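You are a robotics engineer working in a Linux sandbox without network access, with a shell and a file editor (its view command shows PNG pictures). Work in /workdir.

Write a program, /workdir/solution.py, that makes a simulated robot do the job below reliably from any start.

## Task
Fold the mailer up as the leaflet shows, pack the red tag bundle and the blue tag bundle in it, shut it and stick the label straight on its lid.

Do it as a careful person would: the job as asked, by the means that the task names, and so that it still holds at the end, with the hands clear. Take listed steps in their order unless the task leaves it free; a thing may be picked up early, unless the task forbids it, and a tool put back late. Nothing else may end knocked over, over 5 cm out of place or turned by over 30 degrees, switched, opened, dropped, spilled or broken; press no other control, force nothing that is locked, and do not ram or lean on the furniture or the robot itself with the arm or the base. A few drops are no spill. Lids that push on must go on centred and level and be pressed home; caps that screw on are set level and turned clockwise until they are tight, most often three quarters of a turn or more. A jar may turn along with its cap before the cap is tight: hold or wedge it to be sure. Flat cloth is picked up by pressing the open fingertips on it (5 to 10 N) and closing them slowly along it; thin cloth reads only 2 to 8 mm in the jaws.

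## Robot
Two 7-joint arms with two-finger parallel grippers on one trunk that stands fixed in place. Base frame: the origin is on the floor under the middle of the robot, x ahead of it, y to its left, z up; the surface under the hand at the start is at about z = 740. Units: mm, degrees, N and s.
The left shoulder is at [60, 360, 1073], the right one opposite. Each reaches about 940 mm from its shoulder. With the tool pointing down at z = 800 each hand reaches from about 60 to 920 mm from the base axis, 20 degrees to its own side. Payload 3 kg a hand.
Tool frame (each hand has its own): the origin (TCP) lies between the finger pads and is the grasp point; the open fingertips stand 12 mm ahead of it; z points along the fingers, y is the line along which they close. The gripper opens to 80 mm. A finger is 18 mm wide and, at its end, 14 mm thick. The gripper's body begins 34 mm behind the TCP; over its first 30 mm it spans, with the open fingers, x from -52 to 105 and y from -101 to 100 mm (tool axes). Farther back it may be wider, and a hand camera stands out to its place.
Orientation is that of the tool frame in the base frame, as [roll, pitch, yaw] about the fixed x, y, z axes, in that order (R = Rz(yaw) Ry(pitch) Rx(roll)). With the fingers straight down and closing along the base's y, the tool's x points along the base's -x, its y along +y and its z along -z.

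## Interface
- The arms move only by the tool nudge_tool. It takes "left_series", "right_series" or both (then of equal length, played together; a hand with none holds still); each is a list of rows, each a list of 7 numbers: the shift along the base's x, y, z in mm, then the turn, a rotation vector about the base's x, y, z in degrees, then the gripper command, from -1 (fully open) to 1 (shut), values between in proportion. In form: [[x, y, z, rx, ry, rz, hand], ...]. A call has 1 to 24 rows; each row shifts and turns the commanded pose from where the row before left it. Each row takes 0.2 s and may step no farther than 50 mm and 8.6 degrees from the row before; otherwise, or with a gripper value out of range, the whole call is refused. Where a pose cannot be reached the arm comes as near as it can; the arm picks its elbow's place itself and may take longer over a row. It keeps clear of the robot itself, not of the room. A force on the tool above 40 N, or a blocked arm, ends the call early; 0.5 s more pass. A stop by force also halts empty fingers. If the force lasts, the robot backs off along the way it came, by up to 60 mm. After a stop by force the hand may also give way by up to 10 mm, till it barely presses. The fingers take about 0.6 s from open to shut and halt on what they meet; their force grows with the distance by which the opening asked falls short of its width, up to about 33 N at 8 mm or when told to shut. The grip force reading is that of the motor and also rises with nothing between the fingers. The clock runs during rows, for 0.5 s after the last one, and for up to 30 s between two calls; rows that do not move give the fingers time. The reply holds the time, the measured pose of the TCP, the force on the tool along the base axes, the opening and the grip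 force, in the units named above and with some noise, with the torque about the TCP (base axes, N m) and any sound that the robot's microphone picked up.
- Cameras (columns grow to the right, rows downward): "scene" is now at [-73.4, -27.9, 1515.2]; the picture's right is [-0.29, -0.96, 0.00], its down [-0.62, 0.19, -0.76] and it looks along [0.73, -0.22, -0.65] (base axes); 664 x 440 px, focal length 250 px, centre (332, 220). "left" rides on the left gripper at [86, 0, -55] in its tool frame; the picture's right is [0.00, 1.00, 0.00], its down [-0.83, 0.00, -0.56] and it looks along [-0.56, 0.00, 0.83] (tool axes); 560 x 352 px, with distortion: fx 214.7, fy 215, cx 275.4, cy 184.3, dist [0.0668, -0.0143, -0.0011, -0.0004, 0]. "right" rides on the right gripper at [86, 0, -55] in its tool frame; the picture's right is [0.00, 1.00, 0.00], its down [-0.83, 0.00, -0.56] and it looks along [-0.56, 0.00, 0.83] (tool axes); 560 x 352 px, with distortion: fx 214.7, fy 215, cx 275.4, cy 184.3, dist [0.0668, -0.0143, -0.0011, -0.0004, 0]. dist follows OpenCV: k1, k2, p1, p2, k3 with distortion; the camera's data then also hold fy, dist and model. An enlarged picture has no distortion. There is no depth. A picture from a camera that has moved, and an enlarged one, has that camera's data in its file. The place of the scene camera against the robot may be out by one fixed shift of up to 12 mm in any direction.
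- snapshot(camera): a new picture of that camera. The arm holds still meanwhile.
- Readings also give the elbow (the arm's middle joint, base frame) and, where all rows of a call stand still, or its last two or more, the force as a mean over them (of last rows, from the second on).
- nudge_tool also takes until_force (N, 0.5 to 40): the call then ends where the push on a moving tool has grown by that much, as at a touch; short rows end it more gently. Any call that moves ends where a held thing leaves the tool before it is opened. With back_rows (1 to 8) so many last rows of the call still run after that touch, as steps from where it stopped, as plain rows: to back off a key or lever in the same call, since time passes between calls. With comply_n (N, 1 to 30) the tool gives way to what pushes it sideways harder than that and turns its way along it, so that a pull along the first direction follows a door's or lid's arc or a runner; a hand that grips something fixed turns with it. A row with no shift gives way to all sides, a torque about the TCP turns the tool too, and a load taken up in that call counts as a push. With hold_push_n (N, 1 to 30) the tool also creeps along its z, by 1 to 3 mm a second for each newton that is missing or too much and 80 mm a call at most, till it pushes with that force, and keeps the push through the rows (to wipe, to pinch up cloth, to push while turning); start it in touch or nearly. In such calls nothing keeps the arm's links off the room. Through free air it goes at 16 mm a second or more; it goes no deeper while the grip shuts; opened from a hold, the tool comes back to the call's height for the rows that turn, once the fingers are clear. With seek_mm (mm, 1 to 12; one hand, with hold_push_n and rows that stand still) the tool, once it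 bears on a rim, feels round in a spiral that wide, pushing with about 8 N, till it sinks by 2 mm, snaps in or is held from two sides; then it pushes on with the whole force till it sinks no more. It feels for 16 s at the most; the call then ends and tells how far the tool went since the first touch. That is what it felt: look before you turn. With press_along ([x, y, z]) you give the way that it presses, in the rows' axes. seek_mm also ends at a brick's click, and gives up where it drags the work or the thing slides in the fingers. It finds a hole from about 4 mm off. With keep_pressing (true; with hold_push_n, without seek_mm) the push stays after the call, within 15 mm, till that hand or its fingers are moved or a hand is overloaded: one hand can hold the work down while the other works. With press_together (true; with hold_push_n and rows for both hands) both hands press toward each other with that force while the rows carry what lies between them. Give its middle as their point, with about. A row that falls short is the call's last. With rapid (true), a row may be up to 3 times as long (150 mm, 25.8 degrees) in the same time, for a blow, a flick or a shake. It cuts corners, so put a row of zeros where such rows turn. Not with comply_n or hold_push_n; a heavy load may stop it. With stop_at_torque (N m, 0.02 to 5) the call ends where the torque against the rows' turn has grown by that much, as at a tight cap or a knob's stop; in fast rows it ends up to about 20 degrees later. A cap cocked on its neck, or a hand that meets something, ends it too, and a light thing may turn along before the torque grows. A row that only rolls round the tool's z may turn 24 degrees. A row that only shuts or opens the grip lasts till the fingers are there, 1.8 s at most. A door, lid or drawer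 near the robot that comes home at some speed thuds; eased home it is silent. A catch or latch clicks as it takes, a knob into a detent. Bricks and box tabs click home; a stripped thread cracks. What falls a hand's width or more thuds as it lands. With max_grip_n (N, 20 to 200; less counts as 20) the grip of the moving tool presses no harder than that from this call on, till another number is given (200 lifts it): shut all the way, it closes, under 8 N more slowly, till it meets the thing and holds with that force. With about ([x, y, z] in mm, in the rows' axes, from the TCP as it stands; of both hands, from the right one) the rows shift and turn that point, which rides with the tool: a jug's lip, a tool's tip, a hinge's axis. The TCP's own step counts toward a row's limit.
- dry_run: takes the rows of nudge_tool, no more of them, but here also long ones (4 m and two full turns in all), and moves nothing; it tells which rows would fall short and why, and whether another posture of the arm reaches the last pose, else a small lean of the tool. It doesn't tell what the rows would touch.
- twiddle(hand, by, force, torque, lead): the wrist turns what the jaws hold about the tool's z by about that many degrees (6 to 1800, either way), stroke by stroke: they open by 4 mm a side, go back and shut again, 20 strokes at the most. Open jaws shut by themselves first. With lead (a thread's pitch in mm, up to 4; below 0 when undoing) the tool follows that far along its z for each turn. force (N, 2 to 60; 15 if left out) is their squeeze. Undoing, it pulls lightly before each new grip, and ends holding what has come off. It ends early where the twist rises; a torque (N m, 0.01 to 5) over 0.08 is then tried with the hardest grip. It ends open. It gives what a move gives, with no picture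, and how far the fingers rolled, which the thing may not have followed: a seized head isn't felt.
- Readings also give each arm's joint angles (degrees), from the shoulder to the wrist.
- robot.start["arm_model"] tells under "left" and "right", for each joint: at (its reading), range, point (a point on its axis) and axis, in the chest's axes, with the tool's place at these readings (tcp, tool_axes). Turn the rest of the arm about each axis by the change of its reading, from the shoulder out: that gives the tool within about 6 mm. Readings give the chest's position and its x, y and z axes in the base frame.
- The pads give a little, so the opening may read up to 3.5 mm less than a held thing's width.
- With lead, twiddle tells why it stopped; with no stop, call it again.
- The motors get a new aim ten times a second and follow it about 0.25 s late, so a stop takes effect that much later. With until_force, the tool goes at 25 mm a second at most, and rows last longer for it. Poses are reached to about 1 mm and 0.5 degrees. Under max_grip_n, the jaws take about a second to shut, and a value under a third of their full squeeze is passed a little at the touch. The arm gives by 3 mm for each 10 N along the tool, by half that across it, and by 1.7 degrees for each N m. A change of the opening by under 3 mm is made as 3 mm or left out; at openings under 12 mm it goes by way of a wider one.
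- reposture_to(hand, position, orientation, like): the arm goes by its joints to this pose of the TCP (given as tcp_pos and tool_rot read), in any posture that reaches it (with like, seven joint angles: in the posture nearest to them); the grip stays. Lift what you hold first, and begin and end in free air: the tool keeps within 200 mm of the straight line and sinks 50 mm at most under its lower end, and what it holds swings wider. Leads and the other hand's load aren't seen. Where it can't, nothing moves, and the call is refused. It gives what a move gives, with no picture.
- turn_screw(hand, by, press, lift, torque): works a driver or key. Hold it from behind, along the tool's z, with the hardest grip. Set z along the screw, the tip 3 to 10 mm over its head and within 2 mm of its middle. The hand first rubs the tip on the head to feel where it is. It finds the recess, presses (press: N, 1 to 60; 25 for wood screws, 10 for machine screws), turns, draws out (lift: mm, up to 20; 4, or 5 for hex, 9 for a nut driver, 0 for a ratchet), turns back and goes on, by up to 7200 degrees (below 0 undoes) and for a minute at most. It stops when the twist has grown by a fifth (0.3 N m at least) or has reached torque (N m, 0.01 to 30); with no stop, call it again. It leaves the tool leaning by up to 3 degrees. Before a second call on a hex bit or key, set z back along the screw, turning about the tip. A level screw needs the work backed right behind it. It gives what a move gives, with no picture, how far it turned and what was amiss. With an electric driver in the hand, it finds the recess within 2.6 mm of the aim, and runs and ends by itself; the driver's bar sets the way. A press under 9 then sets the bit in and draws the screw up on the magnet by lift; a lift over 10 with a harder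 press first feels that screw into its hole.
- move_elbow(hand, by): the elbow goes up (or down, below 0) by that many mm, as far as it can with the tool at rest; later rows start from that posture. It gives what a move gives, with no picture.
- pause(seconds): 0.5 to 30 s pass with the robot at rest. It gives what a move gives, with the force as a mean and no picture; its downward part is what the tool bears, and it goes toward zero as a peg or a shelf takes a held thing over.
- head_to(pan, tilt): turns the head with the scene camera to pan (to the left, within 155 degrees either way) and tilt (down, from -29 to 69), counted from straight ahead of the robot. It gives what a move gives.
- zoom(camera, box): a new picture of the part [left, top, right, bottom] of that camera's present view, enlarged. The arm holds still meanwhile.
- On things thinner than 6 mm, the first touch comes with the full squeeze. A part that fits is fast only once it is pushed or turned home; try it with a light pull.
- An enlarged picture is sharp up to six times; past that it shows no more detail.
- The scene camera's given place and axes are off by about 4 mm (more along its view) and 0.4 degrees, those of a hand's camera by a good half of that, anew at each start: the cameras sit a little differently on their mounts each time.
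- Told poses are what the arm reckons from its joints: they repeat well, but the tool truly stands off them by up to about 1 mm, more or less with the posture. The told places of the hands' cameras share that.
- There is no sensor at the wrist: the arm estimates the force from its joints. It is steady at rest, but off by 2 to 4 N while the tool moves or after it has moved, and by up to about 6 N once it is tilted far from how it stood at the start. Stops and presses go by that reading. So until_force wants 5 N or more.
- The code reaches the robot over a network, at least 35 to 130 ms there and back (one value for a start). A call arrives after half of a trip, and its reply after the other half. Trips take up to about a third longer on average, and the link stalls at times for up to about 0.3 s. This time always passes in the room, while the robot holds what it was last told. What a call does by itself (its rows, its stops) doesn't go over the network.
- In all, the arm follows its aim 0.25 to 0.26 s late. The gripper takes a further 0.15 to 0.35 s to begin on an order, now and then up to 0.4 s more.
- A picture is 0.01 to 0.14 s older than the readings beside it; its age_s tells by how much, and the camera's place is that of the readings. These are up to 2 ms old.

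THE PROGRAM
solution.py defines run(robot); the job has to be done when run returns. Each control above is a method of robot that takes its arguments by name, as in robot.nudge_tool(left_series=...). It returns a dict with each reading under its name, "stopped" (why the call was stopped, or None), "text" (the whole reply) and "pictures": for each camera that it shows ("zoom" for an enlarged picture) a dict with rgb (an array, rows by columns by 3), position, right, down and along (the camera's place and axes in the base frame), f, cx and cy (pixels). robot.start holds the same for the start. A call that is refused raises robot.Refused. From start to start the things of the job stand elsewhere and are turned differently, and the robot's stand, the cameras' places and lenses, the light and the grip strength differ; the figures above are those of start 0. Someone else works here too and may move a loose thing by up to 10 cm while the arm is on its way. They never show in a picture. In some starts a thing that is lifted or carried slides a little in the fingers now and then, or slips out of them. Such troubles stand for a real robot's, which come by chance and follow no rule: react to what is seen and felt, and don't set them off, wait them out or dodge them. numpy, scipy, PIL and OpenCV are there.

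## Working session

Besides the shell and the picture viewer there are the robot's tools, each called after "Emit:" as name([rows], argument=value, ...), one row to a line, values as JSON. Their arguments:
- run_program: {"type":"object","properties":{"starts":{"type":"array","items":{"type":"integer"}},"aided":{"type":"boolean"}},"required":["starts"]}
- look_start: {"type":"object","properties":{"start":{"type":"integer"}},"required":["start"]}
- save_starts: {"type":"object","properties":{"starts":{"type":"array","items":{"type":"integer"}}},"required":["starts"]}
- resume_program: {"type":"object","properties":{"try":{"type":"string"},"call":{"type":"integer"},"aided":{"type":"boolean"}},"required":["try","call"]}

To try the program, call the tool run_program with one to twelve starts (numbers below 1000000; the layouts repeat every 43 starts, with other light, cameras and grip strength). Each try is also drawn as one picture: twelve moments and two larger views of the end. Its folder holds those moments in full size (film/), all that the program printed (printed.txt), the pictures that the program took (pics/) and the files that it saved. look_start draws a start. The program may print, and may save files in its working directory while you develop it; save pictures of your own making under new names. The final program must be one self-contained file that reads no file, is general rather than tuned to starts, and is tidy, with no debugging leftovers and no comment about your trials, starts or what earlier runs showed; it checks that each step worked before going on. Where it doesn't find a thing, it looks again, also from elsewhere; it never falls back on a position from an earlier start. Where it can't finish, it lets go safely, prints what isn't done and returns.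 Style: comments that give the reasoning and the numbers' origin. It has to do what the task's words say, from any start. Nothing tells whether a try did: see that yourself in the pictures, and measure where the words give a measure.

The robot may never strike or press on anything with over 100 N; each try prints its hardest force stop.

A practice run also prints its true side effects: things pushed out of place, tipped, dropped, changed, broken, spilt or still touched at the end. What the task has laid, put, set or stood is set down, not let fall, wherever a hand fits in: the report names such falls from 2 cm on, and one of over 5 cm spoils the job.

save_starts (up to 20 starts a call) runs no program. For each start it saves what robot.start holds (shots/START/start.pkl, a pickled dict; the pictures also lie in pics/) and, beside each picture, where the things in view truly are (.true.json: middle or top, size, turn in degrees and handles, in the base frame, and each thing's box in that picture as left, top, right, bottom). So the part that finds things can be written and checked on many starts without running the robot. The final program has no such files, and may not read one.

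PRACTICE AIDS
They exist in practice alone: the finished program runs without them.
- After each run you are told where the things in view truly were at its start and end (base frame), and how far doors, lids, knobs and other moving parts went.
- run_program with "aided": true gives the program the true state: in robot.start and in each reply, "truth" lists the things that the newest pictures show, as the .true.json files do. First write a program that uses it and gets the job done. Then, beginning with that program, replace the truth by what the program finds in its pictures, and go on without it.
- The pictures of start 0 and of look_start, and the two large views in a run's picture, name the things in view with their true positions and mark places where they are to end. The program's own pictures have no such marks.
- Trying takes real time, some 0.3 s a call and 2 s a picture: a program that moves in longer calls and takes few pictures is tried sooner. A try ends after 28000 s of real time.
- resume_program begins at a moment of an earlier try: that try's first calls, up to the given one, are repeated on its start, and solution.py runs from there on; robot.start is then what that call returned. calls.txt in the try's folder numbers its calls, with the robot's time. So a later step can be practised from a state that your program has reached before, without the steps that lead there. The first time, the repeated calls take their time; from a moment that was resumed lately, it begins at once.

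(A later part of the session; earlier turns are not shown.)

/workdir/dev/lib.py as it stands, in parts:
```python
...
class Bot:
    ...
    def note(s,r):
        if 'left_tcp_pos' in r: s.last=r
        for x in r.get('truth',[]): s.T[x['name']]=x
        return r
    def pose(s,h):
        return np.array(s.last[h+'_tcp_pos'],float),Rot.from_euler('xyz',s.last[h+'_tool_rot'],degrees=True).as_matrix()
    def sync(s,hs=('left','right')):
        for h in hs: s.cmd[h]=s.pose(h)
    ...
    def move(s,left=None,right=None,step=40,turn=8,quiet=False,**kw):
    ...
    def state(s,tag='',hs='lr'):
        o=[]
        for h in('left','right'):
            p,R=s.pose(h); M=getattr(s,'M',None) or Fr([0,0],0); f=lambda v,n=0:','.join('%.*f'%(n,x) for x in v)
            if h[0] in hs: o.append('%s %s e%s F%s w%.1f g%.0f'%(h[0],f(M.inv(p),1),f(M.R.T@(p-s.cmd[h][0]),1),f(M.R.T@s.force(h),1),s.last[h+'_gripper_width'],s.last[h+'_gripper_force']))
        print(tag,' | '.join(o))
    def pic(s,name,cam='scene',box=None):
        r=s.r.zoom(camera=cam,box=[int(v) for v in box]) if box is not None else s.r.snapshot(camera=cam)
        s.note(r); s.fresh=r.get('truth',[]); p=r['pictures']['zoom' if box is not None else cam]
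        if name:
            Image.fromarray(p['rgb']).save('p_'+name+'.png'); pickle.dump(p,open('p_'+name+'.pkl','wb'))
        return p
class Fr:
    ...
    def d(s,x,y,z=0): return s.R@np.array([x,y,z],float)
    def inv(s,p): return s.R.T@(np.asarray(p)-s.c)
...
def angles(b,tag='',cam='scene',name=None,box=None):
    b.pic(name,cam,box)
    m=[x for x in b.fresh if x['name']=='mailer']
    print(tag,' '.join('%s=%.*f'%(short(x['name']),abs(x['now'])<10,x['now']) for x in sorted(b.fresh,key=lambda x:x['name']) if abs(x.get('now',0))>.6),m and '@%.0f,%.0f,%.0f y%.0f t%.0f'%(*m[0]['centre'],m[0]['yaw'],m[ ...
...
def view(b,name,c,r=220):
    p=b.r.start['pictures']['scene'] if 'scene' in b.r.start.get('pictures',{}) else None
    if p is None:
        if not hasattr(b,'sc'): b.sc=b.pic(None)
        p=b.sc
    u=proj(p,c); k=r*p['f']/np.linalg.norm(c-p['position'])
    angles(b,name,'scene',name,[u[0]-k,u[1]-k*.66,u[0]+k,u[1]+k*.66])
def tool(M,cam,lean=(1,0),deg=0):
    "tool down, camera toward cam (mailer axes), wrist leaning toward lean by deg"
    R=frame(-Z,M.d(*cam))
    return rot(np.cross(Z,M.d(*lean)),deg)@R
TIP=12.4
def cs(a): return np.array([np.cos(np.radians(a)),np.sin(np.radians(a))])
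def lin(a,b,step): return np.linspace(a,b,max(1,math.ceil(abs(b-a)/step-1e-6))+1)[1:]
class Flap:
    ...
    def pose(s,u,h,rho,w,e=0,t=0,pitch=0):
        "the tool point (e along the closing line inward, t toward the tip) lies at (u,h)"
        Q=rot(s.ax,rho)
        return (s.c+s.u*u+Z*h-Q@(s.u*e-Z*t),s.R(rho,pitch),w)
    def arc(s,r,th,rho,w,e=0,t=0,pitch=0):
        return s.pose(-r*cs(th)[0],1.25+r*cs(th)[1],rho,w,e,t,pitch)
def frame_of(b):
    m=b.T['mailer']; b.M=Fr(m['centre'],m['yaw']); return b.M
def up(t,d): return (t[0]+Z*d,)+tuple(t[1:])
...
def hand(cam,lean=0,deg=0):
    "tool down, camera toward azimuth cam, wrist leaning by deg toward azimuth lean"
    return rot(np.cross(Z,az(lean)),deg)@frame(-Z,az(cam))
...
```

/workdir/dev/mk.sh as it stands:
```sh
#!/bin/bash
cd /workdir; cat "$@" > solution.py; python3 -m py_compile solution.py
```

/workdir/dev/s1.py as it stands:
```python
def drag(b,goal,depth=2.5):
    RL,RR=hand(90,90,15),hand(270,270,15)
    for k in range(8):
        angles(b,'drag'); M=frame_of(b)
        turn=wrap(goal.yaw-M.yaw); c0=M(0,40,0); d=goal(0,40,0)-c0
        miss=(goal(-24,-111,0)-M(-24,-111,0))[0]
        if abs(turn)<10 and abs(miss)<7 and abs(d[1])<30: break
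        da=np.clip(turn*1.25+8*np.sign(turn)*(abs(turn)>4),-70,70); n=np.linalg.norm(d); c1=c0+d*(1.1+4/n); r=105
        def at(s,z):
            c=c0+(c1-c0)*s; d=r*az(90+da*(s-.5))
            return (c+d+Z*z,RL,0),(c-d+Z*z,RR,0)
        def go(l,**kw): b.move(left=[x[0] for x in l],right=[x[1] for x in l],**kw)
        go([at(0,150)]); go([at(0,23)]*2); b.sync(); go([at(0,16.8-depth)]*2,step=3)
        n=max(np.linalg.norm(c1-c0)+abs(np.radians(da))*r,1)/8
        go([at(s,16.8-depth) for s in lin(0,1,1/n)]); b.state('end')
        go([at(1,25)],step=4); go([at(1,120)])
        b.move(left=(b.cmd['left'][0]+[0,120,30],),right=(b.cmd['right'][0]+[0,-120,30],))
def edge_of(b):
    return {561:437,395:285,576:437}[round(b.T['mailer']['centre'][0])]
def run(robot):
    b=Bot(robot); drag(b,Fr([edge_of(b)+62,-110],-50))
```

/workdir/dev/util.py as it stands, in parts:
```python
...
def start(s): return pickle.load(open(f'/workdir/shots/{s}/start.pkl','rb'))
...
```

View /workdir/runs/052_start9/film.png

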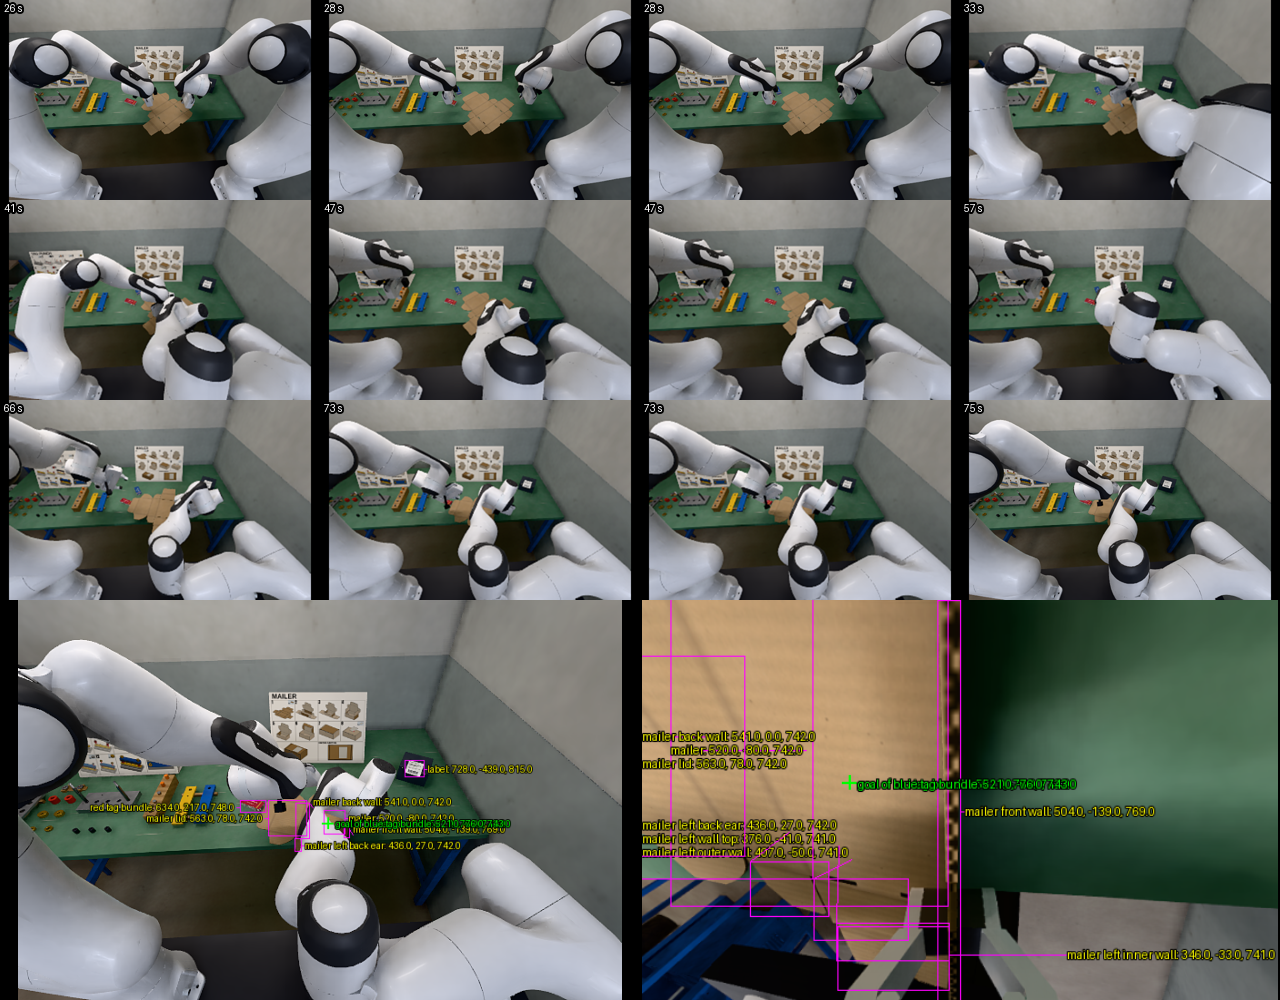

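```bash
cd /workdir; cat runs/052*/calls.txt | tail -20 | paste - - - - ; cat > dev/e9.py <<'E'
def fw(b,tag):
    b.pic(None,'right'); x=b.T['mailer front wall']; m=b.T['mailer']; print('%s t=%.1f FW=%.1f tilt %.0f z%.0f'%(tag,b.last['time_s'],x['now'],m['tilt'],m['centre'][2]))
def run(robot):
    b=Bot(robot); b.w['right']=0; b.pic(None,'right'); M=frame_of(b)
    F=Flap(M(-24,-54,0),M.d(0,1),M.d(1,0))
    pin=lambda th,w=0,h=0:up(F.arc(46,th,th-90,w),h)
    b.move(right=[pin(t) for t in lin(126,90,6)]+[pin(90,70),pin(80,70)]); fw(b,'free')
    b.r.pause(seconds=8); fw(b,'8s')
    a=b.T['mailer front wall']['now']
    b.move(right=[pin(a,70),pin(a,0),pin(a,0)]); b.r.pause(seconds=8); b.move(right=[pin(a,70)]*3); fw(b,'held at set')
    a=b.T['mailer front wall']['now']
    b.move(right=[pin(a,70),pin(a,0),pin(a,0)]); b.move(right=[pin(a,0,20)]); fw(b,'20 up')
    b.r.pause(seconds=2); fw(b,'+2')
    b.move(right=[pin(a,0,100)],step=20); fw(b,'100 up')
    for k in range(3): b.r.pause(seconds=2); fw(b,'+2')
    b.move(right=[pin(a,0,0)],step=20); b.move(right=[pin(a,70)]*3); fw(b,'free')
E
dev/mk.sh dev/lib.py dev/e9.py
```

```text
17 27.4 s nudge_tool	18 27.6 s snapshot	19 32.8 s nudge_tool	20 35.2 s nudge_tool
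21 37.8 s nudge_tool	22 41.0 s nudge_tool	23 42.7 s nudge_tool	24 47.5 s nudge_tool
25 51.1 s nudge_tool	26 56.8 s pause	27 59.2 s nudge_tool	28 59.3 s snapshot
29 60.8 s nudge_tool	30 66.1 s nudge_tool	31 66.2 s snapshot	32 67.4 s nudge_tool
33 70.1 s nudge_tool	34 72.5 s nudge_tool	35 72.7 s snapshot	36 74.5 s nudge_tool
```

Emit:
resume_program(try="052_start9", call=26, aided=true)

```text
start 9: the program ran to its end; ended at 101 s after 25 calls; force stops 0; side effects: none; picture: runs/053_start9/film.png
truly, at the start (base frame, mm): mailer middle [561.0, -145.0, 741.0], turned -88.0 degrees; red tag bundle middle [630.0, 182.0, 748.0], turned -117.0 degrees; mailer inside top [565.0, -145.0, 743.0], turned -88.0 degrees; blue tag bundle middle [755.0, 134.0, 748.0], turned -159.0 degrees; label middle [728.0, -439.0, 815.0], turned -119.0 degrees; mailer right back ear middle [646.0, -251.0, 741.0], turned to 0.0 degrees (shut 90.0, open 0.0); mailer right wall top middle [566.0, -294.0, 741.0], turned to 0.0 degrees (shut 90.0, open 0.0); mailer right inner wall middle [567.0, -326.0, 741.0], turned to 0.0 degrees (shut 90.0, open 0.0); mailer right outer wall middle [565.0, -262.0, 741.0], turned to -0.0 degrees (shut 90.0, open 0.0); mailer right lid wing middle [728.0, -238.0, 741.0], turned to 0.0 degrees (shut 90.0, open 0.0); mailer right front ear middle [483.0, -257.0, 741.0], turned to -0.0 degrees (shut 90.0, open 0.0); mailer back wall middle [644.0, -143.0, 741.0], turned to -0.0 degrees (shut 90.0, open 0.0); label feeder middle [764.0, -458.0, 777.0], turned -119.0 degrees; mailer lid middle [724.0, -140.0, 741.0], turned to -0.0 degrees (shut 90.0, open 0.0); mailer left inner wall middle [555.0, 35.0, 741.0], turned to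 0.0 degrees (shut 90.0, open 0.0); mailer front wall middle [479.0, -148.0, 741.0], turned to 0.0 degrees (shut 90.0, open 0.0)
truly, at the end (base frame, mm): mailer middle [494.0, -114.0, 742.0], turned -54.0 degrees; red tag bundle middle [630.0, 182.0, 748.0], turned -117.0 degrees; mailer inside top [497.0, -112.0, 743.0], turned -54.0 degrees; blue tag bundle middle [755.0, 134.0, 748.0], turned -159.0 degrees; label middle [728.0, -439.0, 815.0], turned -119.0 degrees; mailer front wall middle [444.0, -151.0, 768.0], turned to 72.9 degrees (shut 90.0, open 0.0); mailer left front ear middle [380.0, -63.0, 767.0], turned to 0.0 degrees (shut 90.0, open 0.0); mailer left outer wall middle [425.0, -19.0, 742.0], turned to 0.0 degrees (shut 90.0, open 0.0); mailer right front ear middle [508.0, -238.0, 767.0], turned to 0.0 degrees (shut 90.0, open 0.0); mailer left wall top middle [407.0, 6.0, 742.0], turned to -0.0 degrees (shut 90.0, open 0.0); mailer back wall middle [561.0, -65.0, 742.0], turned to -0.0 degrees (shut 90.0, open 0.0); mailer right outer wall middle [563.0, -209.0, 742.0], turned to 0.0 degrees (shut 90.0, open 0.0); mailer left inner wall middle [388.0, 32.0, 742.0], turned to -0.0 degrees (shut 90.0, open 0.0); mailer left back ear middle [496.0, 22.0, 742.0], turned to 0.1 degrees (shut 90.0, open 0.0); mailer right wall top middle [581.0, -234.0, 742.0], turned to 0.0 degrees (shut 90.0, open 0.0); mailer right back ear middle [623.0, -154.0, 742.0], turned to 0.0 degrees (shut 90.0, open 0.0)
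truly, parts that move: mailer right back ear turns from 90 (shut) to 0 (open) degrees: 0 at the start, 0 to 0 on the way, 0 at the end; mailer right wall top turns from 90 (shut) to 0 (open) degrees: 0 at the start, 0 to 0 on the way, 0 at the end; mailer right inner wall turns from 90 (shut) to 0 (open) degrees: 0 at the start, 0 to 0 on the way, -0 at the end; mailer right outer wall turns from 90 (shut) to 0 (open) degrees: -0 at the start, -0 to -0 on the way, 0 at the end; mailer right lid wing turns from 90 (shut) to 0 (open) degrees: 0 at the start, 0 to 0 on the way, 0 at the end; mailer right front ear turns from 90 (shut) to 0 (open) degrees: -0 at the start, -0 to -0 on the way, 0 at the end; mailer back wall turns from 90 (shut) to 0 (open) degrees: -0 at the start, -0.2 to 0.1 on the way, -0 at the end; mailer lid turns from 90 (shut) to 0 (open) degrees: -0 at the start, -0 to 0.1 on the way, 0.1 at the end
free t=60.1 FW=72.9 tilt 0 z742
8s t=60.1 FW=72.9 tilt 0 z742
held at set t=81.8 FW=72.9 tilt 0 z742
20 up t=84.7 FW=69.5 tilt 3 z758
+2 t=84.7 FW=69.5 tilt 4 z758
100 up t=89.0 FW=55.0 tilt 18 z824
+2 t=89.0 FW=55.0 tilt 18 z824
+2 t=89.0 FW=55.0 tilt 18 z824
+2 t=89.0 FW=55.0 tilt 18 z824
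free t=101.2 FW=72.9 tilt 0 z742
```

```bash
cd /workdir; cat > dev/e9.py <<'E'
def fw(b,tag):
    b.pic(None,'right'); x=b.T['mailer front wall']; m=b.T['mailer']; print('%s FW=%.1f BW=%.1f L=%.1f tilt %.0f z%.0f'%(tag,x['now'],b.T['mailer back wall']['now'],b.T['mailer lid']['now'],m['tilt'],m['centre'][2]))
def run(robot):
    b=Bot(robot); b.w['right']=0; b.pic(None,'right'); M=frame_of(b)
    F=Flap(M(-24,-54,0),M.d(0,1),M.d(1,0))
    pin=lambda th,w=0,h=0:up(F.arc(46,th,th-90,w),h)
    b.move(right=[pin(t) for t in lin(126,80,6)])
    for a in (75,85,90,95,105,115,125,135,115,95,85):
        b.move(right=[pin(a,0,60)]*2,step=20); fw(b,a)
    for a in (90,75,60,45,60,90):
        b.move(right=[pin(a,0,260)]*4,step=20,turn=5); fw(b,('air',a))
    b.move(right=[pin(75,0,0)],step=20); b.move(right=[pin(75,70)]*3); fw(b,'free')
E
dev/mk.sh dev/lib.py dev/e9.py
```

```text
(no output)
```

Emit:
resume_program(try="052_start9", call=26, aided=true)

```text
start 9: the program ran to its end; ended at 95 s after 39 calls; force stops 0; side effects: none; picture: runs/054_start9/film.png
truly, at the start (base frame, mm): mailer middle [561.0, -145.0, 741.0], turned -88.0 degrees; red tag bundle middle [630.0, 182.0, 748.0], turned -117.0 degrees; mailer inside top [565.0, -145.0, 743.0], turned -88.0 degrees; blue tag bundle middle [755.0, 134.0, 748.0], turned -159.0 degrees; label middle [728.0, -439.0, 815.0], turned -119.0 degrees; mailer right back ear middle [646.0, -251.0, 741.0], turned to 0.0 degrees (shut 90.0, open 0.0); mailer right wall top middle [566.0, -294.0, 741.0], turned to 0.0 degrees (shut 90.0, open 0.0); mailer right inner wall middle [567.0, -326.0, 741.0], turned to 0.0 degrees (shut 90.0, open 0.0); mailer right outer wall middle [565.0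, -262.0, 741.0], turned to -0.0 degrees (shut 90.0, open 0.0); mailer right lid wing middle [728.0, -238.0, 741.0], turned to 0.0 degrees (shut 90.0, open 0.0); mailer right front ear middle [483.0, -257.0, 741.0], turned to -0.0 degrees (shut 90.0, open 0.0); mailer back wall middle [644.0, -143.0, 741.0], turned to -0.0 degrees (shut 90.0, open 0.0); label feeder middle [764.0, -458.0, 777.0], turned -119.0 degrees; mailer lid middle [724.0, -140.0, 741.0], turned to -0.0 degrees (shut 90.0, open 0.0); mailer left inner wall middle [555.0, 35.0, 741.0], turned to 0.0 degrees (shut 90.0, open 0.0); mailer front wall middle [479.0, -148.0, 741.0], turned to 0.0 degrees (shut 90.0, open 0.0)
truly, at the end (base frame, mm): mailer middle [495.0, -112.0, 742.0], turned -54.0 degrees; red tag bundle middle [630.0, 182.0, 748.0], turned -117.0 degrees; mailer inside top [499.0, -110.0, 743.0], turned -54.0 degrees; blue tag bundle middle [755.0, 134.0, 748.0], turned -159.0 degrees; label middle [728.0, -439.0, 815.0], turned -119.0 degrees; mailer front wall middle [445.0, -149.0, 768.0], turned to 72.9 degrees (shut 90.0, open 0.0); mailer left front ear middle [381.0, -61.0, 767.0], turned to 0.0 degrees (shut 90.0, open 0.0); mailer left outer wall middle [427.0, -18.0, 742.0], turned to -0.0 degrees (shut 90.0, open 0.0); mailer left wall top middle [408.0, 8.0, 742.0], turned to -0.0 degrees (shut 90.0, open 0.0); mailer back wall middle [562.0, -64.0, 742.0], turned to -0.2 degrees (shut 90.0, open 0.0); mailer right outer wall middle [564.0, -207.0, 742.0], turned to 0.0 degrees (shut 90.0, open 0.0); mailer left inner wall middle [389.0, 33.0, 742.0], turned to 0.0 degrees (shut 90.0, open 0.0); mailer left back ear middle [497.0, 23.0, 742.0], turned to 0.1 degrees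 (shut 90.0, open 0.0); mailer right back ear middle [625.0, -153.0, 742.0], turned to 0.1 degrees (shut 90.0, open 0.0); mailer right inner wall middle [601.0, -258.0, 742.0], turned to -0.0 degrees (shut 90.0, open 0.0); mailer lid middle [628.0, -16.0, 742.0], turned to 0.5 degrees (shut 90.0, open 0.0)
truly, parts that move: mailer right back ear turns from 90 (shut) to 0 (open) degrees: 0 at the start, 0 to 0.1 on the way, 0.1 at the end; mailer right wall top turns from 90 (shut) to 0 (open) degrees: 0 at the start, 0 to 0 on the way, 0 at the end; mailer right inner wall turns from 90 (shut) to 0 (open) degrees: 0 at the start, 0 to 0 on the way, -0 at the end; mailer right outer wall turns from 90 (shut) to 0 (open) degrees: -0 at the start, -0 to -0 on the way, 0 at the end; mailer right lid wing turns from 90 (shut) to 0 (open) degrees: 0 at the start, 0 to 0 on the way, 0 at the end; mailer right front ear turns from 90 (shut) to 0 (open) degrees: -0 at the start, -0 to -0 on the way, -0 at the end; mailer back wall turns from 90 (shut) to 0 (open) degrees: -0 at the start, -0.2 to 5.2 on the way, -0.2 at the end; mailer lid turns from 90 (shut) to 0 (open) degrees: -0 at the start, -0 to 4.4 on the way, 0.5 at the end
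75 FW=64.9 BW=0.1 L=0.2 tilt 10 z788
85 FW=73.8 BW=1.0 L=0.9 tilt 11 z787
90 FW=78.4 BW=1.4 L=1.3 tilt 12 z787
95 FW=83.0 BW=1.8 L=1.6 tilt 12 z786
105 FW=92.0 BW=2.6 L=2.2 tilt 13 z785
115 FW=101.2 BW=3.5 L=3.0 tilt 14 z784
125 FW=110.0 BW=4.3 L=3.6 tilt 15 z784
135 FW=119.2 BW=5.2 L=4.4 tilt 16 z783
115 FW=99.8 BW=4.7 L=4.2 tilt 15 z783
95 FW=81.6 BW=3.1 L=3.1 tilt 14 z784
85 FW=72.5 BW=2.3 L=2.5 tilt 13 z785
('air', 90) FW=50.0 BW=0.3 L=0.8 tilt 40 z963
('air', 75) FW=48.1 BW=0.2 L=0.8 tilt 27 z973
('air', 60) FW=45.4 BW=0.1 L=0.7 tilt 15 z983
('air', 45) FW=43.4 BW=-0.0 L=0.7 tilt 2 z996
('air', 60) FW=42.7 BW=-0.0 L=0.6 tilt 18 z981
('air', 90) FW=42.9 BW=-0.1 L=0.6 tilt 47 z957
free FW=72.9 BW=-0.2 L=0.5 tilt 0 z742
```

```bash
cd /workdir; cat > dev/chain.py <<'E'
import numpy as np
from scipy.optimize import minimize
r=np.radians
def sim(path,err=0,K=1.2,verbose=False):
    Ls=np.array([108,57,104.6,39]); My=np.array([300,275,255.]); ey=r(13.6); k=My/ey
    p=np.zeros(3); q=None; mx=np.zeros(3); Fm=0
    for be,th,tu,ex in path:
        tgt=108*np.array([np.cos(r(be)),np.sin(r(be))])+(161.6+err-ex)*np.array([np.cos(r(th)),np.sin(r(th))])+39*np.array([np.cos(r(tu)),np.sin(r(tu))])
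        if q is None: q=r(np.array([be-.5,th,th+.3]))
        def parts(q):
            a=np.r_[q,r(tu)]; return a,np.array([Ls@np.cos(a),Ls@np.sin(a)])-tgt
        def E(q):
            a,d=parts(q); e=np.abs(np.diff(a)-p)
            return np.sum(np.where(e<ey,.5*k*e*e,My*(e-ey/2)))+.5*K*d@d+45*np.sin(a[0])+15*np.sin(a[1])+8*np.sin(a[2])+1e6*min(a[0],0)**2
        q=minimize(E,q,method='BFGS').x; a,d=parts(q); h=np.diff(a); p=np.clip(p,h-ey,h+ey); Fm=max(Fm,K*np.hypot(*d))
        if verbose: print(round(be),round(th),np.degrees(np.r_[a[0],h]).round(1),(K*np.hypot(*d)).round(1))
    return np.degrees(np.r_[a[0],h]).round(0),np.degrees(p).round(0),round(Fm,1)
for bias in (0,-5,-10):
  for err in(-2,0,2):
    path=[(35*(1-s),35+15*s,35+15*s+bias*np.sin(np.pi*s),0) for s in np.linspace(0,1,25)]+[(0,t,t,1) for t in np.linspace(50,90,10)]
    print(bias,err,sim(path,err,verbose=(bias,err)==(0,0)))
E
python3 dev/chain.py | awk 'NR%2==0 || NF>9'
```

```text
0 -2 (array([ 20.,  10.,  83., -22.]), array([ 0., 69., -9.]), np.float64(10.1))
35 35 [34.5  0.5  0.5 -0.5] 0.2
32 36 [33.6  0.9  1.1  0.6] 0.2
29 38 [32.6  1.4  1.8  1.7] 0.7
26 39 [31.6  1.9  2.6  2.6] 1.6
23 40 [30.4  2.6  3.6  3.4] 2.9
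20 41 [28.9  3.6  4.8  3.9] 4.4
18 42 [27.1  5.   6.4  4.1] 6.1
15 44 [24.7  6.9  8.4  3.7] 7.7
12 45 [21.9  9.3 11.   2.8] 9.1
9 46 [18.7 11.9 14.2  1.4] 9.9
6 48 [15.1 11.2 23.6 -2.4] 8.4
3 49 [12.4 10.9 30.1 -4.7] 7.7
0 50 [10.  10.7 35.8 -6.5] 7.2
0 54 [10.3 10.5 42.4 -8.8] 6.9
0 63 [ 12.3  10.4  52.6 -11.9] 6.5
0 72 [ 14.6  10.2  62.4 -15. ] 6.1
0 81 [ 17.2  10.1  72.2 -18.3] 5.6
0 90 [ 20.3   9.9  81.6 -21.9] 5.3
0 0 (array([ 20.,  10.,  82., -22.]), array([ 0., 68., -8.]), np.float64(9.9))
0 2 (array([ 21.,  10.,  81., -21.]), array([ 0., 67., -8.]), np.float64(9.6))
-5 -2 (array([ 20.,  10.,  83., -22.]), array([ 0., 69., -9.]), np.float64(11.5))
-5 0 (array([ 20.,  10.,  82., -22.]), array([ 0., 68., -8.]), np.float64(11.0))
-5 2 (array([ 21.,  10.,  81., -21.]), array([ 0., 67., -8.]), np.float64(10.5))
-10 -2 (array([-0., 83., 10., -3.]), array([69.,  0.,  0.]), np.float64(12.7))
-10 0 (array([ 20.,  10.,  82., -22.]), array([ 0., 68., -8.]), np.float64(12.0))
-10 2 (array([ 21.,  10.,  81., -21.]), array([ 0., 67., -8.]), np.float64(11.5))
```

```bash
cd /workdir; python3 - <<'E'
s=open('dev/lib.py').read()
s=s.replace("    def pic(s,name","    def joints(s,tag=''):\n        print(tag,*['%s q%s el%s'%(h[0],np.round(s.last[h+'_joint angles']).astype(int).tolist(),np.round(s.last[h+'_elbow']).astype(int).tolist()) for h in('left','right')])\n    def pic(s,name")
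open('dev/lib.py','w').write(s)
E
cat > dev/s2.py <<'E'
XA=-24; XB=-35
def front_pinch(G,th,w=0,h=0,beta=0):
    return Flap(G(XA,54-108*cs(beta)[0],h+108*cs(beta)[1]),G.d(0,1),G.d(1,0)).arc(46,th,th-90,w)
def front_wall(b):
    M=frame_of(b)
    F=Flap(M(XA,54,0),M.d(0,1),M.d(1,0)); L=165; w=40
    hold=lambda z,y=80:(M(XA,y,z),tool(M,(0,1),(0,1),27),80)
    hook=lambda th,out=0:F.arc(L+out,th,-35,w,-w/2,TIP-16)
    b.move(right=up(hook(-2,out=25),120),left=hold(150))
    b.move(right=[hook(-2,out=25)]*2,left=[hold(24)]*2); b.sync(); b.joints()
    b.move(right=[hook(-3)]*2,left=[hold(12)]*2,step=6)
    b.move(right=[hook(t) for t in lin(-3,55,3)]); b.state('55'); angles(b,'  ','right')
    pin=lambda th,w=0:front_pinch(M,th,w,beta=th)
    b.move(right=[pin(56,20),pin(56),pin(56)]); b.state('pinch')
    b.move(right=[pin(t) for t in lin(56,72,4)]); b.state('72'); angles(b,'  ','right')
    b.r.pause(seconds=3)
    b.move(right=[pin(t) for t in lin(72,45,5)]); 
    b.move(left=[hold(40,90),hold(150,200),(np.array([500,400,1000]),hand(90))])
    b.move(right=[front_pinch(M,45+(45-t)*.6,beta=t) for t in lin(45,0,4)]); b.state('down','r'); angles(b,'  ','right')
    b.move(right=[front_pinch(M,t) for t in lin(72,126,5)]); b.state('126','r'); angles(b,'  ','right')
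    b.r.pause(seconds=4)
    b.move(right=[front_pinch(M,t) for t in lin(126,75,6)]); b.state('75','r'); angles(b,'  ','right'); b.joints()
def tuck_pinch(G,c,th,w=0,back=0,lag=0,x=XB):
    "c: the back crease (y,z)"
    F=Flap(G(x,*c),G.d(0,-1),G.d(np.sign(x),0))
    e=162*np.array([-cs(th)[0],cs(th)[1]])+(39+back)*np.array([-cs(th-lag)[0],cs(th-lag)[1]])
    return F.pose(e[0],e[1]+1.25,th-lag-90,w,pitch=18)
def back_wall(b):
    G=b.M=Fr([520,-80],-15); t0=40
    b.move(right=[front_pinch(G,75,h=3),front_pinch(G,60)],step=15,turn=4)
    b.note(b.r.move_elbow(hand='right',by=300)); b.joints()
    b.move(left=tuck_pinch(G,(54,0),t0,80,70)); b.state('ready'); angles(b,'  ','left',name='c0')
    b.move(left=[tuck_pinch(G,(54,0),t0,80)]); b.move(left=[tuck_pinch(G,(54,0),t0,0)]*4); b.state('pinch')
    b.move(left=[tuck_pinch(G,(54,-1),t) for t in lin(t0,90,4)]); b.state('fold'); angles(b,'  ','left')
    p,R,_=front_pinch(G,65)
    b.move(right=[(p,R,40)]*3+[(p-R[:,2]*50,),(p+G.d(0,-100,120),),(np.array([450,-450,1000]),hand(270))]); b.state('left'); angles(b,'  ')
    G2=b.M=Fr([540,-80],-55)
    b.move(left=[tuck_pinch(G,(54,5),90),tuck_pinch(G2,(54,5),90),tuck_pinch(G2,(54,-2),90)],step=20,turn=6); b.state('G2','l'); angles(b,'  ')
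    over=lambda th:tuck_pinch(G2,(54,-2),th,lag=(th-90)*.2)
    for a,c in((90,120),(120,150)):
        b.move(left=[over(t) for t in lin(a,c,4)]); b.state(c,'l'); angles(b,'  ')
    view(b,'c1',G2(0,0,50)); b.r.pause(seconds=4)
    b.move(left=[over(t) for t in lin(150,90,6)]); b.state('90','l'); view(b,'c2',G2(0,0,50)); b.joints()
def run(robot):
    b=Bot(robot); angles(b); front_wall(b); back_wall(b)
E
dev/mk.sh dev/lib.py dev/s1.py dev/s2.py
```

```text
(no output)
```

Emit:
resume_program(try="050_start9", call=17, aided=true)

```text
start 9: the program ran to its end; ended at 43 s after 8 calls; force stops 0; side effects: order box front is still touched; order box back is still touched; picture: runs/055_start9/film.png
truly, at the start (base frame, mm): mailer middle [561.0, -145.0, 741.0], turned -88.0 degrees; red tag bundle middle [630.0, 182.0, 748.0], turned -117.0 degrees; mailer inside top [565.0, -145.0, 743.0], turned -88.0 degrees; blue tag bundle middle [755.0, 134.0, 748.0], turned -159.0 degrees; label middle [728.0, -439.0, 815.0], turned -119.0 degrees; mailer right back ear middle [646.0, -251.0, 741.0], turned to 0.0 degrees (shut 90.0, open 0.0); mailer right wall top middle [566.0, -294.0, 741.0], turned to 0.0 degrees (shut 90.0, open 0.0); mailer right inner wall middle [567.0, -326.0, 741.0], turned to 0.0 degrees (shut 90.0, open 0.0); mailer right outer wall middle [565.0, -262.0, 741.0], turned to -0.0 degrees (shut 90.0, open 0.0); mailer right lid wing middle [728.0, -238.0, 741.0], turned to 0.0 degrees (shut 90.0, open 0.0); mailer right front ear middle [483.0, -257.0, 741.0], turned to -0.0 degrees (shut 90.0, open 0.0); mailer back wall middle [644.0, -143.0, 741.0], turned to -0.0 degrees (shut 90.0, open 0.0); label feeder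 middle [764.0, -458.0, 777.0], turned -119.0 degrees; mailer lid middle [724.0, -140.0, 741.0], turned to -0.0 degrees (shut 90.0, open 0.0); mailer left inner wall middle [555.0, 35.0, 741.0], turned to 0.0 degrees (shut 90.0, open 0.0); mailer front wall middle [479.0, -148.0, 741.0], turned to 0.0 degrees (shut 90.0, open 0.0)
truly, at the end (base frame, mm): mailer middle [519.0, -97.0, 789.0], turned -54.0 degrees; red tag bundle middle [630.0, 182.0, 748.0], turned -117.0 degrees; mailer inside top [522.0, -95.0, 786.0], turned -54.0 degrees; label middle [728.0, -439.0, 815.0], turned -119.0 degrees; mailer back wall middle [564.0, -65.0, 742.0], turned to 60.5 degrees (shut 90.0, open 0.0); mailer front wall middle [487.0, -120.0, 861.0], turned to 1.0 degrees (shut 90.0, open 0.0); mailer left front ear middle [424.0, -32.0, 860.0], turned to 0.0 degrees (shut 90.0, open 0.0); mailer left back ear middle [499.0, 22.0, 742.0], turned to 0.1 degrees (shut 90.0, open 0.0); mailer lid middle [629.0, -17.0, 742.0], turned to 0.5 degrees (shut 90.0, open 0.0); mailer left outer wall middle [451.0, -2.0, 789.0], turned to 0.5 degrees (shut 90.0, open 0.0); mailer left lid wing middle [572.0, 62.0, 742.0], turned to 0.1 degrees (shut 90.0, open 0.0); mailer right back ear middle [626.0, -153.0, 742.0], turned to 0.0 degrees (shut 90.0, open 0.0); mailer right front ear middle [552.0, -208.0, 860.0], turned to 0.0 degrees (shut 90.0, open 0.0); mailer left wall top middle [432.0, 24.0, 789.0], turned to -0.0 degrees (shut 90.0, open 0.0); mailer right lid wing middle [687.0, -96.0, 742.0], turned to 0.0 degrees (shut 90.0, open 0.0); mailer right outer wall middle [588.0, -192.0, 789.0], turned to 0.3 degrees (shut 90.0, open 0.0)
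truly, parts that move: mailer right back ear turns from 90 (shut) to 0 (open) degrees: 0 at the start, 0 to 0 on the way, 0 at the end; mailer right wall top turns from 90 (shut) to 0 (open) degrees: 0 at the start, 0 to 0 on the way, 0 at the end; mailer right inner wall turns from 90 (shut) to 0 (open) degrees: 0 at the start, 0 to 0 on the way, 0 at the end; mailer right outer wall turns from 90 (shut) to 0 (open) degrees: -0 at the start, -0 to 0.3 on the way, 0.3 at the end; mailer right lid wing turns from 90 (shut) to 0 (open) degrees: 0 at the start, 0 to 0 on the way, 0 at the end; mailer right front ear turns from 90 (shut) to 0 (open) degrees: -0 at the start, -0 to -0 on the way, 0 at the end; mailer back wall turns from 90 (shut) to 0 (open) degrees: -0 at the start, -0 to 60.5 on the way, 60.5 at the end; mailer lid turns from 90 (shut) to 0 (open) degrees: -0 at the start, -0 to 0.5 on the way, 0.5 at the end
  @496,-113,742 y-54 t0
 l q[1, 56, 38, 97, -9, 47, -109] el[357, 305, 1197] r q[122, 64, -57, 155, 154, 48, -188] el[-40, -65, 1173]
55 l -22.7,80.7,17.5 e1.3,0.7,5.5 F-2.2,-2.1,12.4 w79.8 g0 | r -23.5,-22.3,145.1 e0.5,-0.1,0.2 F1.0,-0.6,-0.6 w40.2 g1
   BW=53 FW=5.1 @515,-100,786 y-54 t54
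pinch l -22.7,80.7,17.5 e1.3,0.7,5.5 F-1.4,-1.8,12.2 w79.8 g1 | r -23.0,-32.6,130.3 e1.0,-0.5,1.4 F0.4,-3.7,2.9 w2.8 g40
   ! ['right hand out of reach, approached as far as the arm can: row 2 (row 2: the arm would meet the other arm; short by 7.0 mm and 3.0 degrees)']
ABORT l -22.6,81.0,17.5 e1.4,1.0,5.5 F-1.7,-1.6,12.4 w79.8 g1 | r -22.9,-20.2,137.8 e0.0,0.0,0.0 F2.4,-4.0,3.3 w2.8 g40
```

```bash
cd /workdir; python3 - <<'E'
import sys; sys.path.insert(0,'dev')
from util import *
s=start(9); m=s['arm_model']
for h in m:
    print(h, {k:v for k,v in m[h].items() if k!='joints'} if isinstance(m[h],dict) else m[h])
    if isinstance(m[h],dict):
        for j in m[h].get('joints',[]): print('  ',j)
print([ (k,s[k]) for k in s if 'chest' in k or 'elbow' in k])
E
```

```text
left {'at': [20.18, 9.27, 5.47, 107.72, -0.97, 63.08, 26.15], 'range': [[-164.0, 164.0], [-99.0, 99.0], [-164.0, 164.0], [6.0, 174.0], [-164.0, 164.0], [-33.0, 179.0], [-209.0, 119.0]], 'point': [[60.0, 360.0, 0.0], [60.0, 360.0, 0.0], [107.8, 342.4, 311.9], [181.2, 307.1, 298.6], [523.0, 141.7, 198.2], [523.0, 141.7, 198.2], [602.0, 103.1, 91.1]], 'axis': [[0.0, 0.0, -1.0], [0.345, 0.9386, 0.0], [-0.1513, 0.0556, -0.9869], [0.4318, 0.9019, -0.0154], [-0.801, 0.3912, 0.4532], [0.4387, 0.8986, -0.0004], [0.0006, 0.0001, 1.0]], 'slides': [False, False, False, False, False, False, False], 'tcp': [601.9, 103.1, -8.9], 'tool_axes': [[-1.0, -0.0022, 0.0006], [-0.0022, 1.0, -0.0001], [-0.0006, -0.0001, -1.0]]}
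right {'at': [4.96, 7.57, 0.69, 118.9, -0.13, 53.47, 5.79], 'range': [[-164.0, 164.0], [-99.0, 99.0], [-164.0, 164.0], [6.0, 174.0], [-164.0, 164.0], [-33.0, 179.0], [-209.0, 119.0]], 'point': [[60.0, -360.0, 0.0], [60.0, -360.0, 0.0], [101.5, -356.4, 313.2], [182.9, -348.3, 302.4], [539.0, -312.9, 140.5], [539.0, -312.9, 140.5], [626.6, -304.1, 33.6]], 'axis': [[0.0, 0.0, 1.0], [-0.0865, 0.9963, 0.0], [0.1313, 0.0114, 0.9913], [-0.0984, 0.9951, 0.0016], [0.8002, 0.0801, -0.5944], [-0.0998, 0.995, -0.0003], [0.0011, -0.0002, -1.0]], 'slides': [False, False, False, False, False, False, False], 'tcp': [626.7, -304.1, -66.4], 'tool_axes': [[-1.0, 0.0011, -0.0011], [0.0011, 1.0, -0.0002], [0.0011, -0.0002, -1.0]]}
[('left_elbow', [181.0, 306.9, 1371.9]), ('right_elbow', [183.0, -348.0, 1374.9]), ('chest position', [-0.0, -0.1, 1073.1]), ('chest axes', [[1.0, 0.0, 0.0], [0.0, 1.0, 0.0], [0.0, 0.0, 1.0]])]
```

```bash
cd /workdir; cat > dev/kin.py <<'E'
class Arm:
    def __init__(s,m):
        s.at=np.array(m['at']); s.lim=np.array(m['range']); s.pt=np.array(m['point'])+[0,0,1073]; s.ax=np.array(m['axis']); s.ax/=np.linalg.norm(s.ax,axis=1)[:,None]
        s.tcp=np.array(m['tcp'])+[0,0,1073]; s.R0=np.array(m['tool_axes']).T
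    def fk(s,q):
        R=np.eye(3); t=np.zeros(3); P=[]; A=[]
        for p,a,d in zip(s.pt,s.ax,np.radians(q-s.at)):
            P.append(R@p+t); A.append(R@a)
            K=np.array([[0,-a[2],a[1]],[a[2],0,-a[0]],[-a[1],a[0],0]]); Q=np.eye(3)+np.sin(d)*K+(1-np.cos(d))*K@K
            t=t+R@(p-Q@p); R=R@Q
        return R@s.tcp+t,R@s.R0,np.array(P),np.array(A)
    def ik(s,q,p,R,pull=None,n=60):
        q=np.array(q,float)
        for _ in range(n):
            p0,R0,P,A=s.fk(q); e=np.r_[(p-p0)/300,Rot.from_matrix(R@R0.T).as_rotvec()]
            J=np.vstack([np.cross(A,p0-P).T/300,A.T]); Ji=J.T@np.linalg.inv(J@J.T+1e-4*np.eye(6))
            dq=Ji@e
            if pull is not None: dq+=(np.eye(7)-Ji@J)@np.radians(pull-q)*.3
            dq*=min(1,.2/max(abs(dq).max(),1e-9)); q=np.clip(q+np.degrees(dq),*s.lim.T)
            if abs(dq).max()<2e-4: break
        return q,np.linalg.norm(e)*300
    def follow(s,q,poses,step=30,turn=6):
        p0,R0,_,_=s.fk(q); out=[]
        for p,R,*_ in poses:
            v=Rot.from_matrix(R@R0.T).as_rotvec(); n=max(1,math.ceil(np.linalg.norm(p-p0)/step),math.ceil(np.degrees(np.linalg.norm(v))/turn))
            for k in range(1,n+1): q,e=s.ik(q,p0+(p-p0)*k/n,Rot.from_rotvec(v*k/n).as_matrix()@R0)
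            p0,R0=p,R; out.append((q,e))
        return out
E
cat > dev/k1.py <<'E'
import sys; sys.path.insert(0,'/workdir/dev')
from util import start
exec(open('/workdir/dev/lib.py').read()); exec(open('/workdir/dev/kin.py').read())
st=start(9); A={h:Arm(st['arm_model'][h]) for h in('left','right')}
def show(h,q,tag=''): print(tag,h[0],q.round().astype(int),'el',A[h].fk(q)[2][3].round().astype(int))
E
cat > /tmp/a.py <<'E'
exec(open('/workdir/dev/k1.py').read())
M=Fr([496,-113],-54); F=Flap(M(-24,54,0),M.d(0,1),M.d(1,0))
hook=lambda th,out=0:F.arc(165+out,th,-35,40,-20,TIP-16)
a=A['right']
show('right',np.array([122,64,-57,155,154,48,-188.]),'seen')
for q,e in a.follow(a.at,[(np.array([530,-220,760.]),hand(270,270,15)),(np.array([530,-340,890.]),hand(270,270,15)),up(hook(-2,25),120),hook(-2,25),hook(20),hook(55)]): show('right',q,round(e,1))
a=A['left']
for q,e in a.follow(a.at,[(np.array([530,0,760.]),hand(90,90,15)),(np.array([530,120,890.]),hand(90,90,15)),(M(-24,80,24),tool(M,(0,1),(0,1),27))]): show('left',q,round(e,1))
E
python3 /tmp/a.py
```

```text
seen r [ 122   64  -57  155  154   48 -188] el [ -42  -66 1171]
0.0 r [-11  30  24 138  14  11 -94] el [ 287 -370 1308]
0.0 r [ -30    7   29  142   21   34 -109] el [ 173 -379 1379]
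246.9 r [  62    1  -28  152  164    8 -209] el [ 131 -310 1388]
0.1 r [ 106   47  -53  153  156   40 -209] el [  49  -88 1253]
0.0 r [ 110   36  -63  151  143   30 -206] el [  54 -130 1305]
0.0 r [ 111   23  -68  144  123   15 -195] el [  78 -190 1351]
0.0 l [ 12  40  23 121  -5  14 -57] el [ 310  277 1266]
0.0 l [-17  15  41 136   9  26 -75] el [ 213  349 1361]
0.0 l [  -1   56   40   98  -11   47 -108] el [ 359  311 1194]
```

```bash
cd /workdir; cat > /tmp/a.py <<'E'
exec(open('/workdir/dev/k1.py').read())
a=A['right']
for xe,y in((285,-60),(485,-100)):
  for yaw in(-50,-90,-120):
    M=Fr([xe+62 if yaw!=-90 else xe+75,y],yaw); F=Flap(M(-24,54,0),M.d(0,1),M.d(1,0))
    hook=lambda th,out=0:F.arc(165+out,th,-35,40,-20,TIP-16)
    print(xe,yaw,hook(-2,25)[0])
    for seed in([-40,40,60,130,0,40,-100],[-70,60,90,130,0,60,-100]):
        p,R,_=hook(-2,25); q,e=a.ik(np.array(seed,float),p,R,pull=np.array(seed,float),n=200); q,e=a.ik(q,p,R)
        show('right',q,'  hook %.0f'%e)
        pin=lambda th,beta=0:Flap(M(-24,54-108*cs(beta)[0],108*cs(beta)[1]),M.d(0,1),M.d(1,0)).arc(46,th,th-90,0)
        o=a.follow(q,[hook(20),hook(55),pin(72,72),pin(45,45),pin(72),pin(126)])
        print('        ',*[ '%s e%.0f'%(o[i][0].round().astype(int),o[i][1]) for i in(2,3,5)])
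E
python3 /tmp/a.py
```

```text
285 -50 [ 241.6 -117.1  743.1]
  hook 228 r [ 68  42   0 174  15 -33 -72] el [ 165 -107 1251]
         [ 149   19  -86  156   64   12 -126] e0 [ 158   44  -78  162  164   25 -197] e0 [  98   40  -47  128   35   68 -109] e0
  hook 233 r [ 62  42   5 174  16 -33 -76] el [ 183 -116 1253]
         [ 149   19  -86  156   64   12 -126] e0 [ 158   44  -78  162  164   25 -197] e0 [  98   40  -47  128   35   68 -109] e0
285 -90 [242.6 -36.  743.1]
  hook 0 r [ 95  42  -4 146  81 -33 -76] el [  39  -89 1255]
         [  53   20    7  124  145  -32 -182] e0 [109  31 -24 147  95 -33 -97] e0 [   4   68   51   88  157  -33 -209] e244
  hook 0 r [ 95  42  -4 146  81 -33 -76] el [  39  -89 1255]
         [  53   20    7  124  145  -32 -182] e0 [109  31 -24 147  95 -33 -97] e0 [   4   68   51   88  157  -33 -209] e244
285 -120 [257.3  19.5 743.1]
  hook 47 r [  99   55  -20  105  156  -33 -134] el [  39  -56 1191]
         [  74   26  -19  116  164  -33 -171] e43 [ 113   51  -43  112  164  -33 -150] e70 [  -3   63   49  101  164  -33 -196] e94
  hook 48 r [  99   55  -20  105  156  -33 -134] el [  39  -56 1191]
         [  74   26  -19  116  164  -33 -171] e43 [ 113   51  -43  112  164  -33 -150] e70 [  -3   63   49  101  164  -33 -196] e94
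485 -50 [ 441.6 -157.1  743.1]
  hook 104 r [  -6   44   27  157    2  -33 -122] el [ 336 -350 1247]
         [  23   14    8  138    7   10 -106] e0 [ -13   31   39  156    1  -33 -117] e71 [  48   44  -18  101    7   73 -104] e0
  hook 105 r [  -9   46   30  157    4  -33 -126] el [ 339 -361 1243]
         [  24   14    7  138    8   10 -107] e0 [ -14   32   39  156    1  -33 -118] e71 [  48   44  -19  101    8   73 -104] e0
485 -90 [442.6 -76.  743.1]
  hook 3 r [ 63  43  -7 142  48 -33 -79] el [ 195 -121 1251]
         [ 96  40 -63 127  55  28 -94] e0 [ 68  32 -16 140  57 -33 -93] e0 [ 58  53 -38  94  43  84 -89] e0
  hook 4 r [ 63  43  -7 142  48 -33 -79] el [ 195 -122 1251]
         [ 96  40 -63 127  55  28 -94] e0 [ 68  32 -16 140  57 -33 -93] e0 [ 58  53 -38  94  43  84 -89] e0
485 -120 [457.3 -20.5 743.1]
  hook 0 r [105  57 -48 132  21  11 -10] el [  45  -60 1201]
         [ 86  30 -54 128  17  27 -36] e0 [113  56 -65 135  14  15 -11] e0 [ 34  41 -11 104  40  65 -63] e0
  hook 20 r [  73   58  -17   95  144  -33 -146] el [ 175  -71 1174]
         [  42   42   -8   84  164  -33 -194] e100 [  87   57  -44   97  164  -33 -168] e20 [   2   82   55   36  156  -33 -209] e409
```

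```bash
cd /workdir; cat >> dev/k1.py <<'E'
rng=np.random.default_rng(0)
def family(h,p,R,n=14):
    a=A[h]; out=[]
    for k in range(n):
        seed=np.array([rng.uniform(-60,100),rng.uniform(0,70),rng.uniform(-90,90),130,rng.uniform(-60,60),rng.uniform(10,90),rng.uniform(-170,80)])
        q,e=a.ik(seed,p,R,n=80)
        if e<.5: out.append(q)
    return out
def margin(h,q):
    lim=A[h].lim; return min(np.min(q-lim[:,0]),np.min(lim[:,1]-q),abs(q[5])+5)
E
cat > /tmp/a.py <<'E'
exec(open('/workdir/dev/k1.py').read())
for xe in (285,485):
 for yaw,xa in((-90,-24),(-50,-24),(-20,-65)):
  for y in (-50,100):
   for rho in(-22,-35):
    off=-(cs(yaw)[0]*xa+cs(yaw)[1]*111)
    M=Fr([xe+off-36,y],yaw); F=Flap(M(xa,54,0),M.d(0,1),M.d(1,0))
    p,R,_=F.arc(185,-2,rho,40,-20,TIP-16)
    f=sorted(family('right',p,R),key=lambda q:-margin('right',q))
    if f: show('right',f[0],(xe,yaw,y,rho,round(margin('right',f[0]))))
    else: print((xe,yaw,y,rho),'none')
E
time python3 /tmp/a.py
```

```text
(285, -90, -50, -22, 27) r [  41   25   17  147 -100   25   63] el [ 202 -207 1324]
(285, -90, -50, -35, 26) r [  43   25   22  148 -104   41   73] el [ 188 -198 1326]
(285, -90, 100, -22, 49) r [ 29  44  40 125 -87  45  47] el [ 264 -184 1258]
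(285, -90, 100, -35, 43) r [ 66  34   8 126 -81  38  56] el [ 151 -131 1287]
(285, -50, -50, -22, 17) r [ 140   49  -52  157  143   29 -171] el [-107 -135 1241]
(285, -50, -50, -35, 7) r [ -21   39   53  164 -157   48   44] el [ 307 -384 1286]
(285, -50, 100, -22, 20) r [  42   31   16  136 -120   15   42] el [ 217 -188 1302]
(285, -50, 100, -35, 26) r [  45   29   18  140 -138   29   64] el [ 198 -185 1312]
(285, -20, -50, -22, 15) r [ -41   51   51  159 -144   28  -18] el [ 311 -495 1233]
(285, -20, -50, -35, 0) r [ 143   56  -55  170  158   62 -209] el [-130 -132 1210]
(285, -20, 100, -22, 28) r [  -3   46   47  141 -130   23   -2] el [ 329 -312 1251]
(285, -20, 100, -35, 7) r [ -42  -53  125  148  150   42 -202] el [-104 -124 1228]
(485, -90, -50, -22, 18) r [ 102   55  -44  128   90   13 -105] el [  55  -62 1206]
(485, -90, -50, -35, 42) r [  13   36   28  131 -115   37   51] el [ 291 -268 1285]
(485, -90, 100, -22, 46) r [ 15  53  40 109 -87  44  23] el [ 329 -235 1211]
(485, -90, 100, -35, 23) r [ 70  44 -18 112 -70  18  35] el [ 180 -110 1245]
(485, -50, -50, -22, 13) r [  -5   38   26  130 -131    8   14] el [ 315 -346 1276]
(485, -50, -50, -35, 18) r [ -49   68   57  140 -146   37   -8] el [ 316 -546 1152]
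(485, -50, 100, -22, 34) r [ 111   65  -55  122  109   34 -150] el [  15  -49 1162]
(485, -50, 100, -35, 29) r [ -15   60   52  124 -135   35    9] el [ 366 -373 1187]
(485, -20, -50, -22, 17) r [ -13   40   39  148   23  -16 -167] el [ 316 -365 1276]
(485, -20, -50, -35, 18) r [  6  31  22 136 124  17 101] el [ 282 -307 1306]
(485, -20, 100, -22, 23) r [-16  57  46 123 -99  18 -53] el [ 362 -382 1196]
(485, -20, 100, -35, 22) r [ -26   68   52  122 -128   17  -37] el [ 369 -439 1144]
real	0m2.612s
user	0m2.784s
sys	0m0.028s
```

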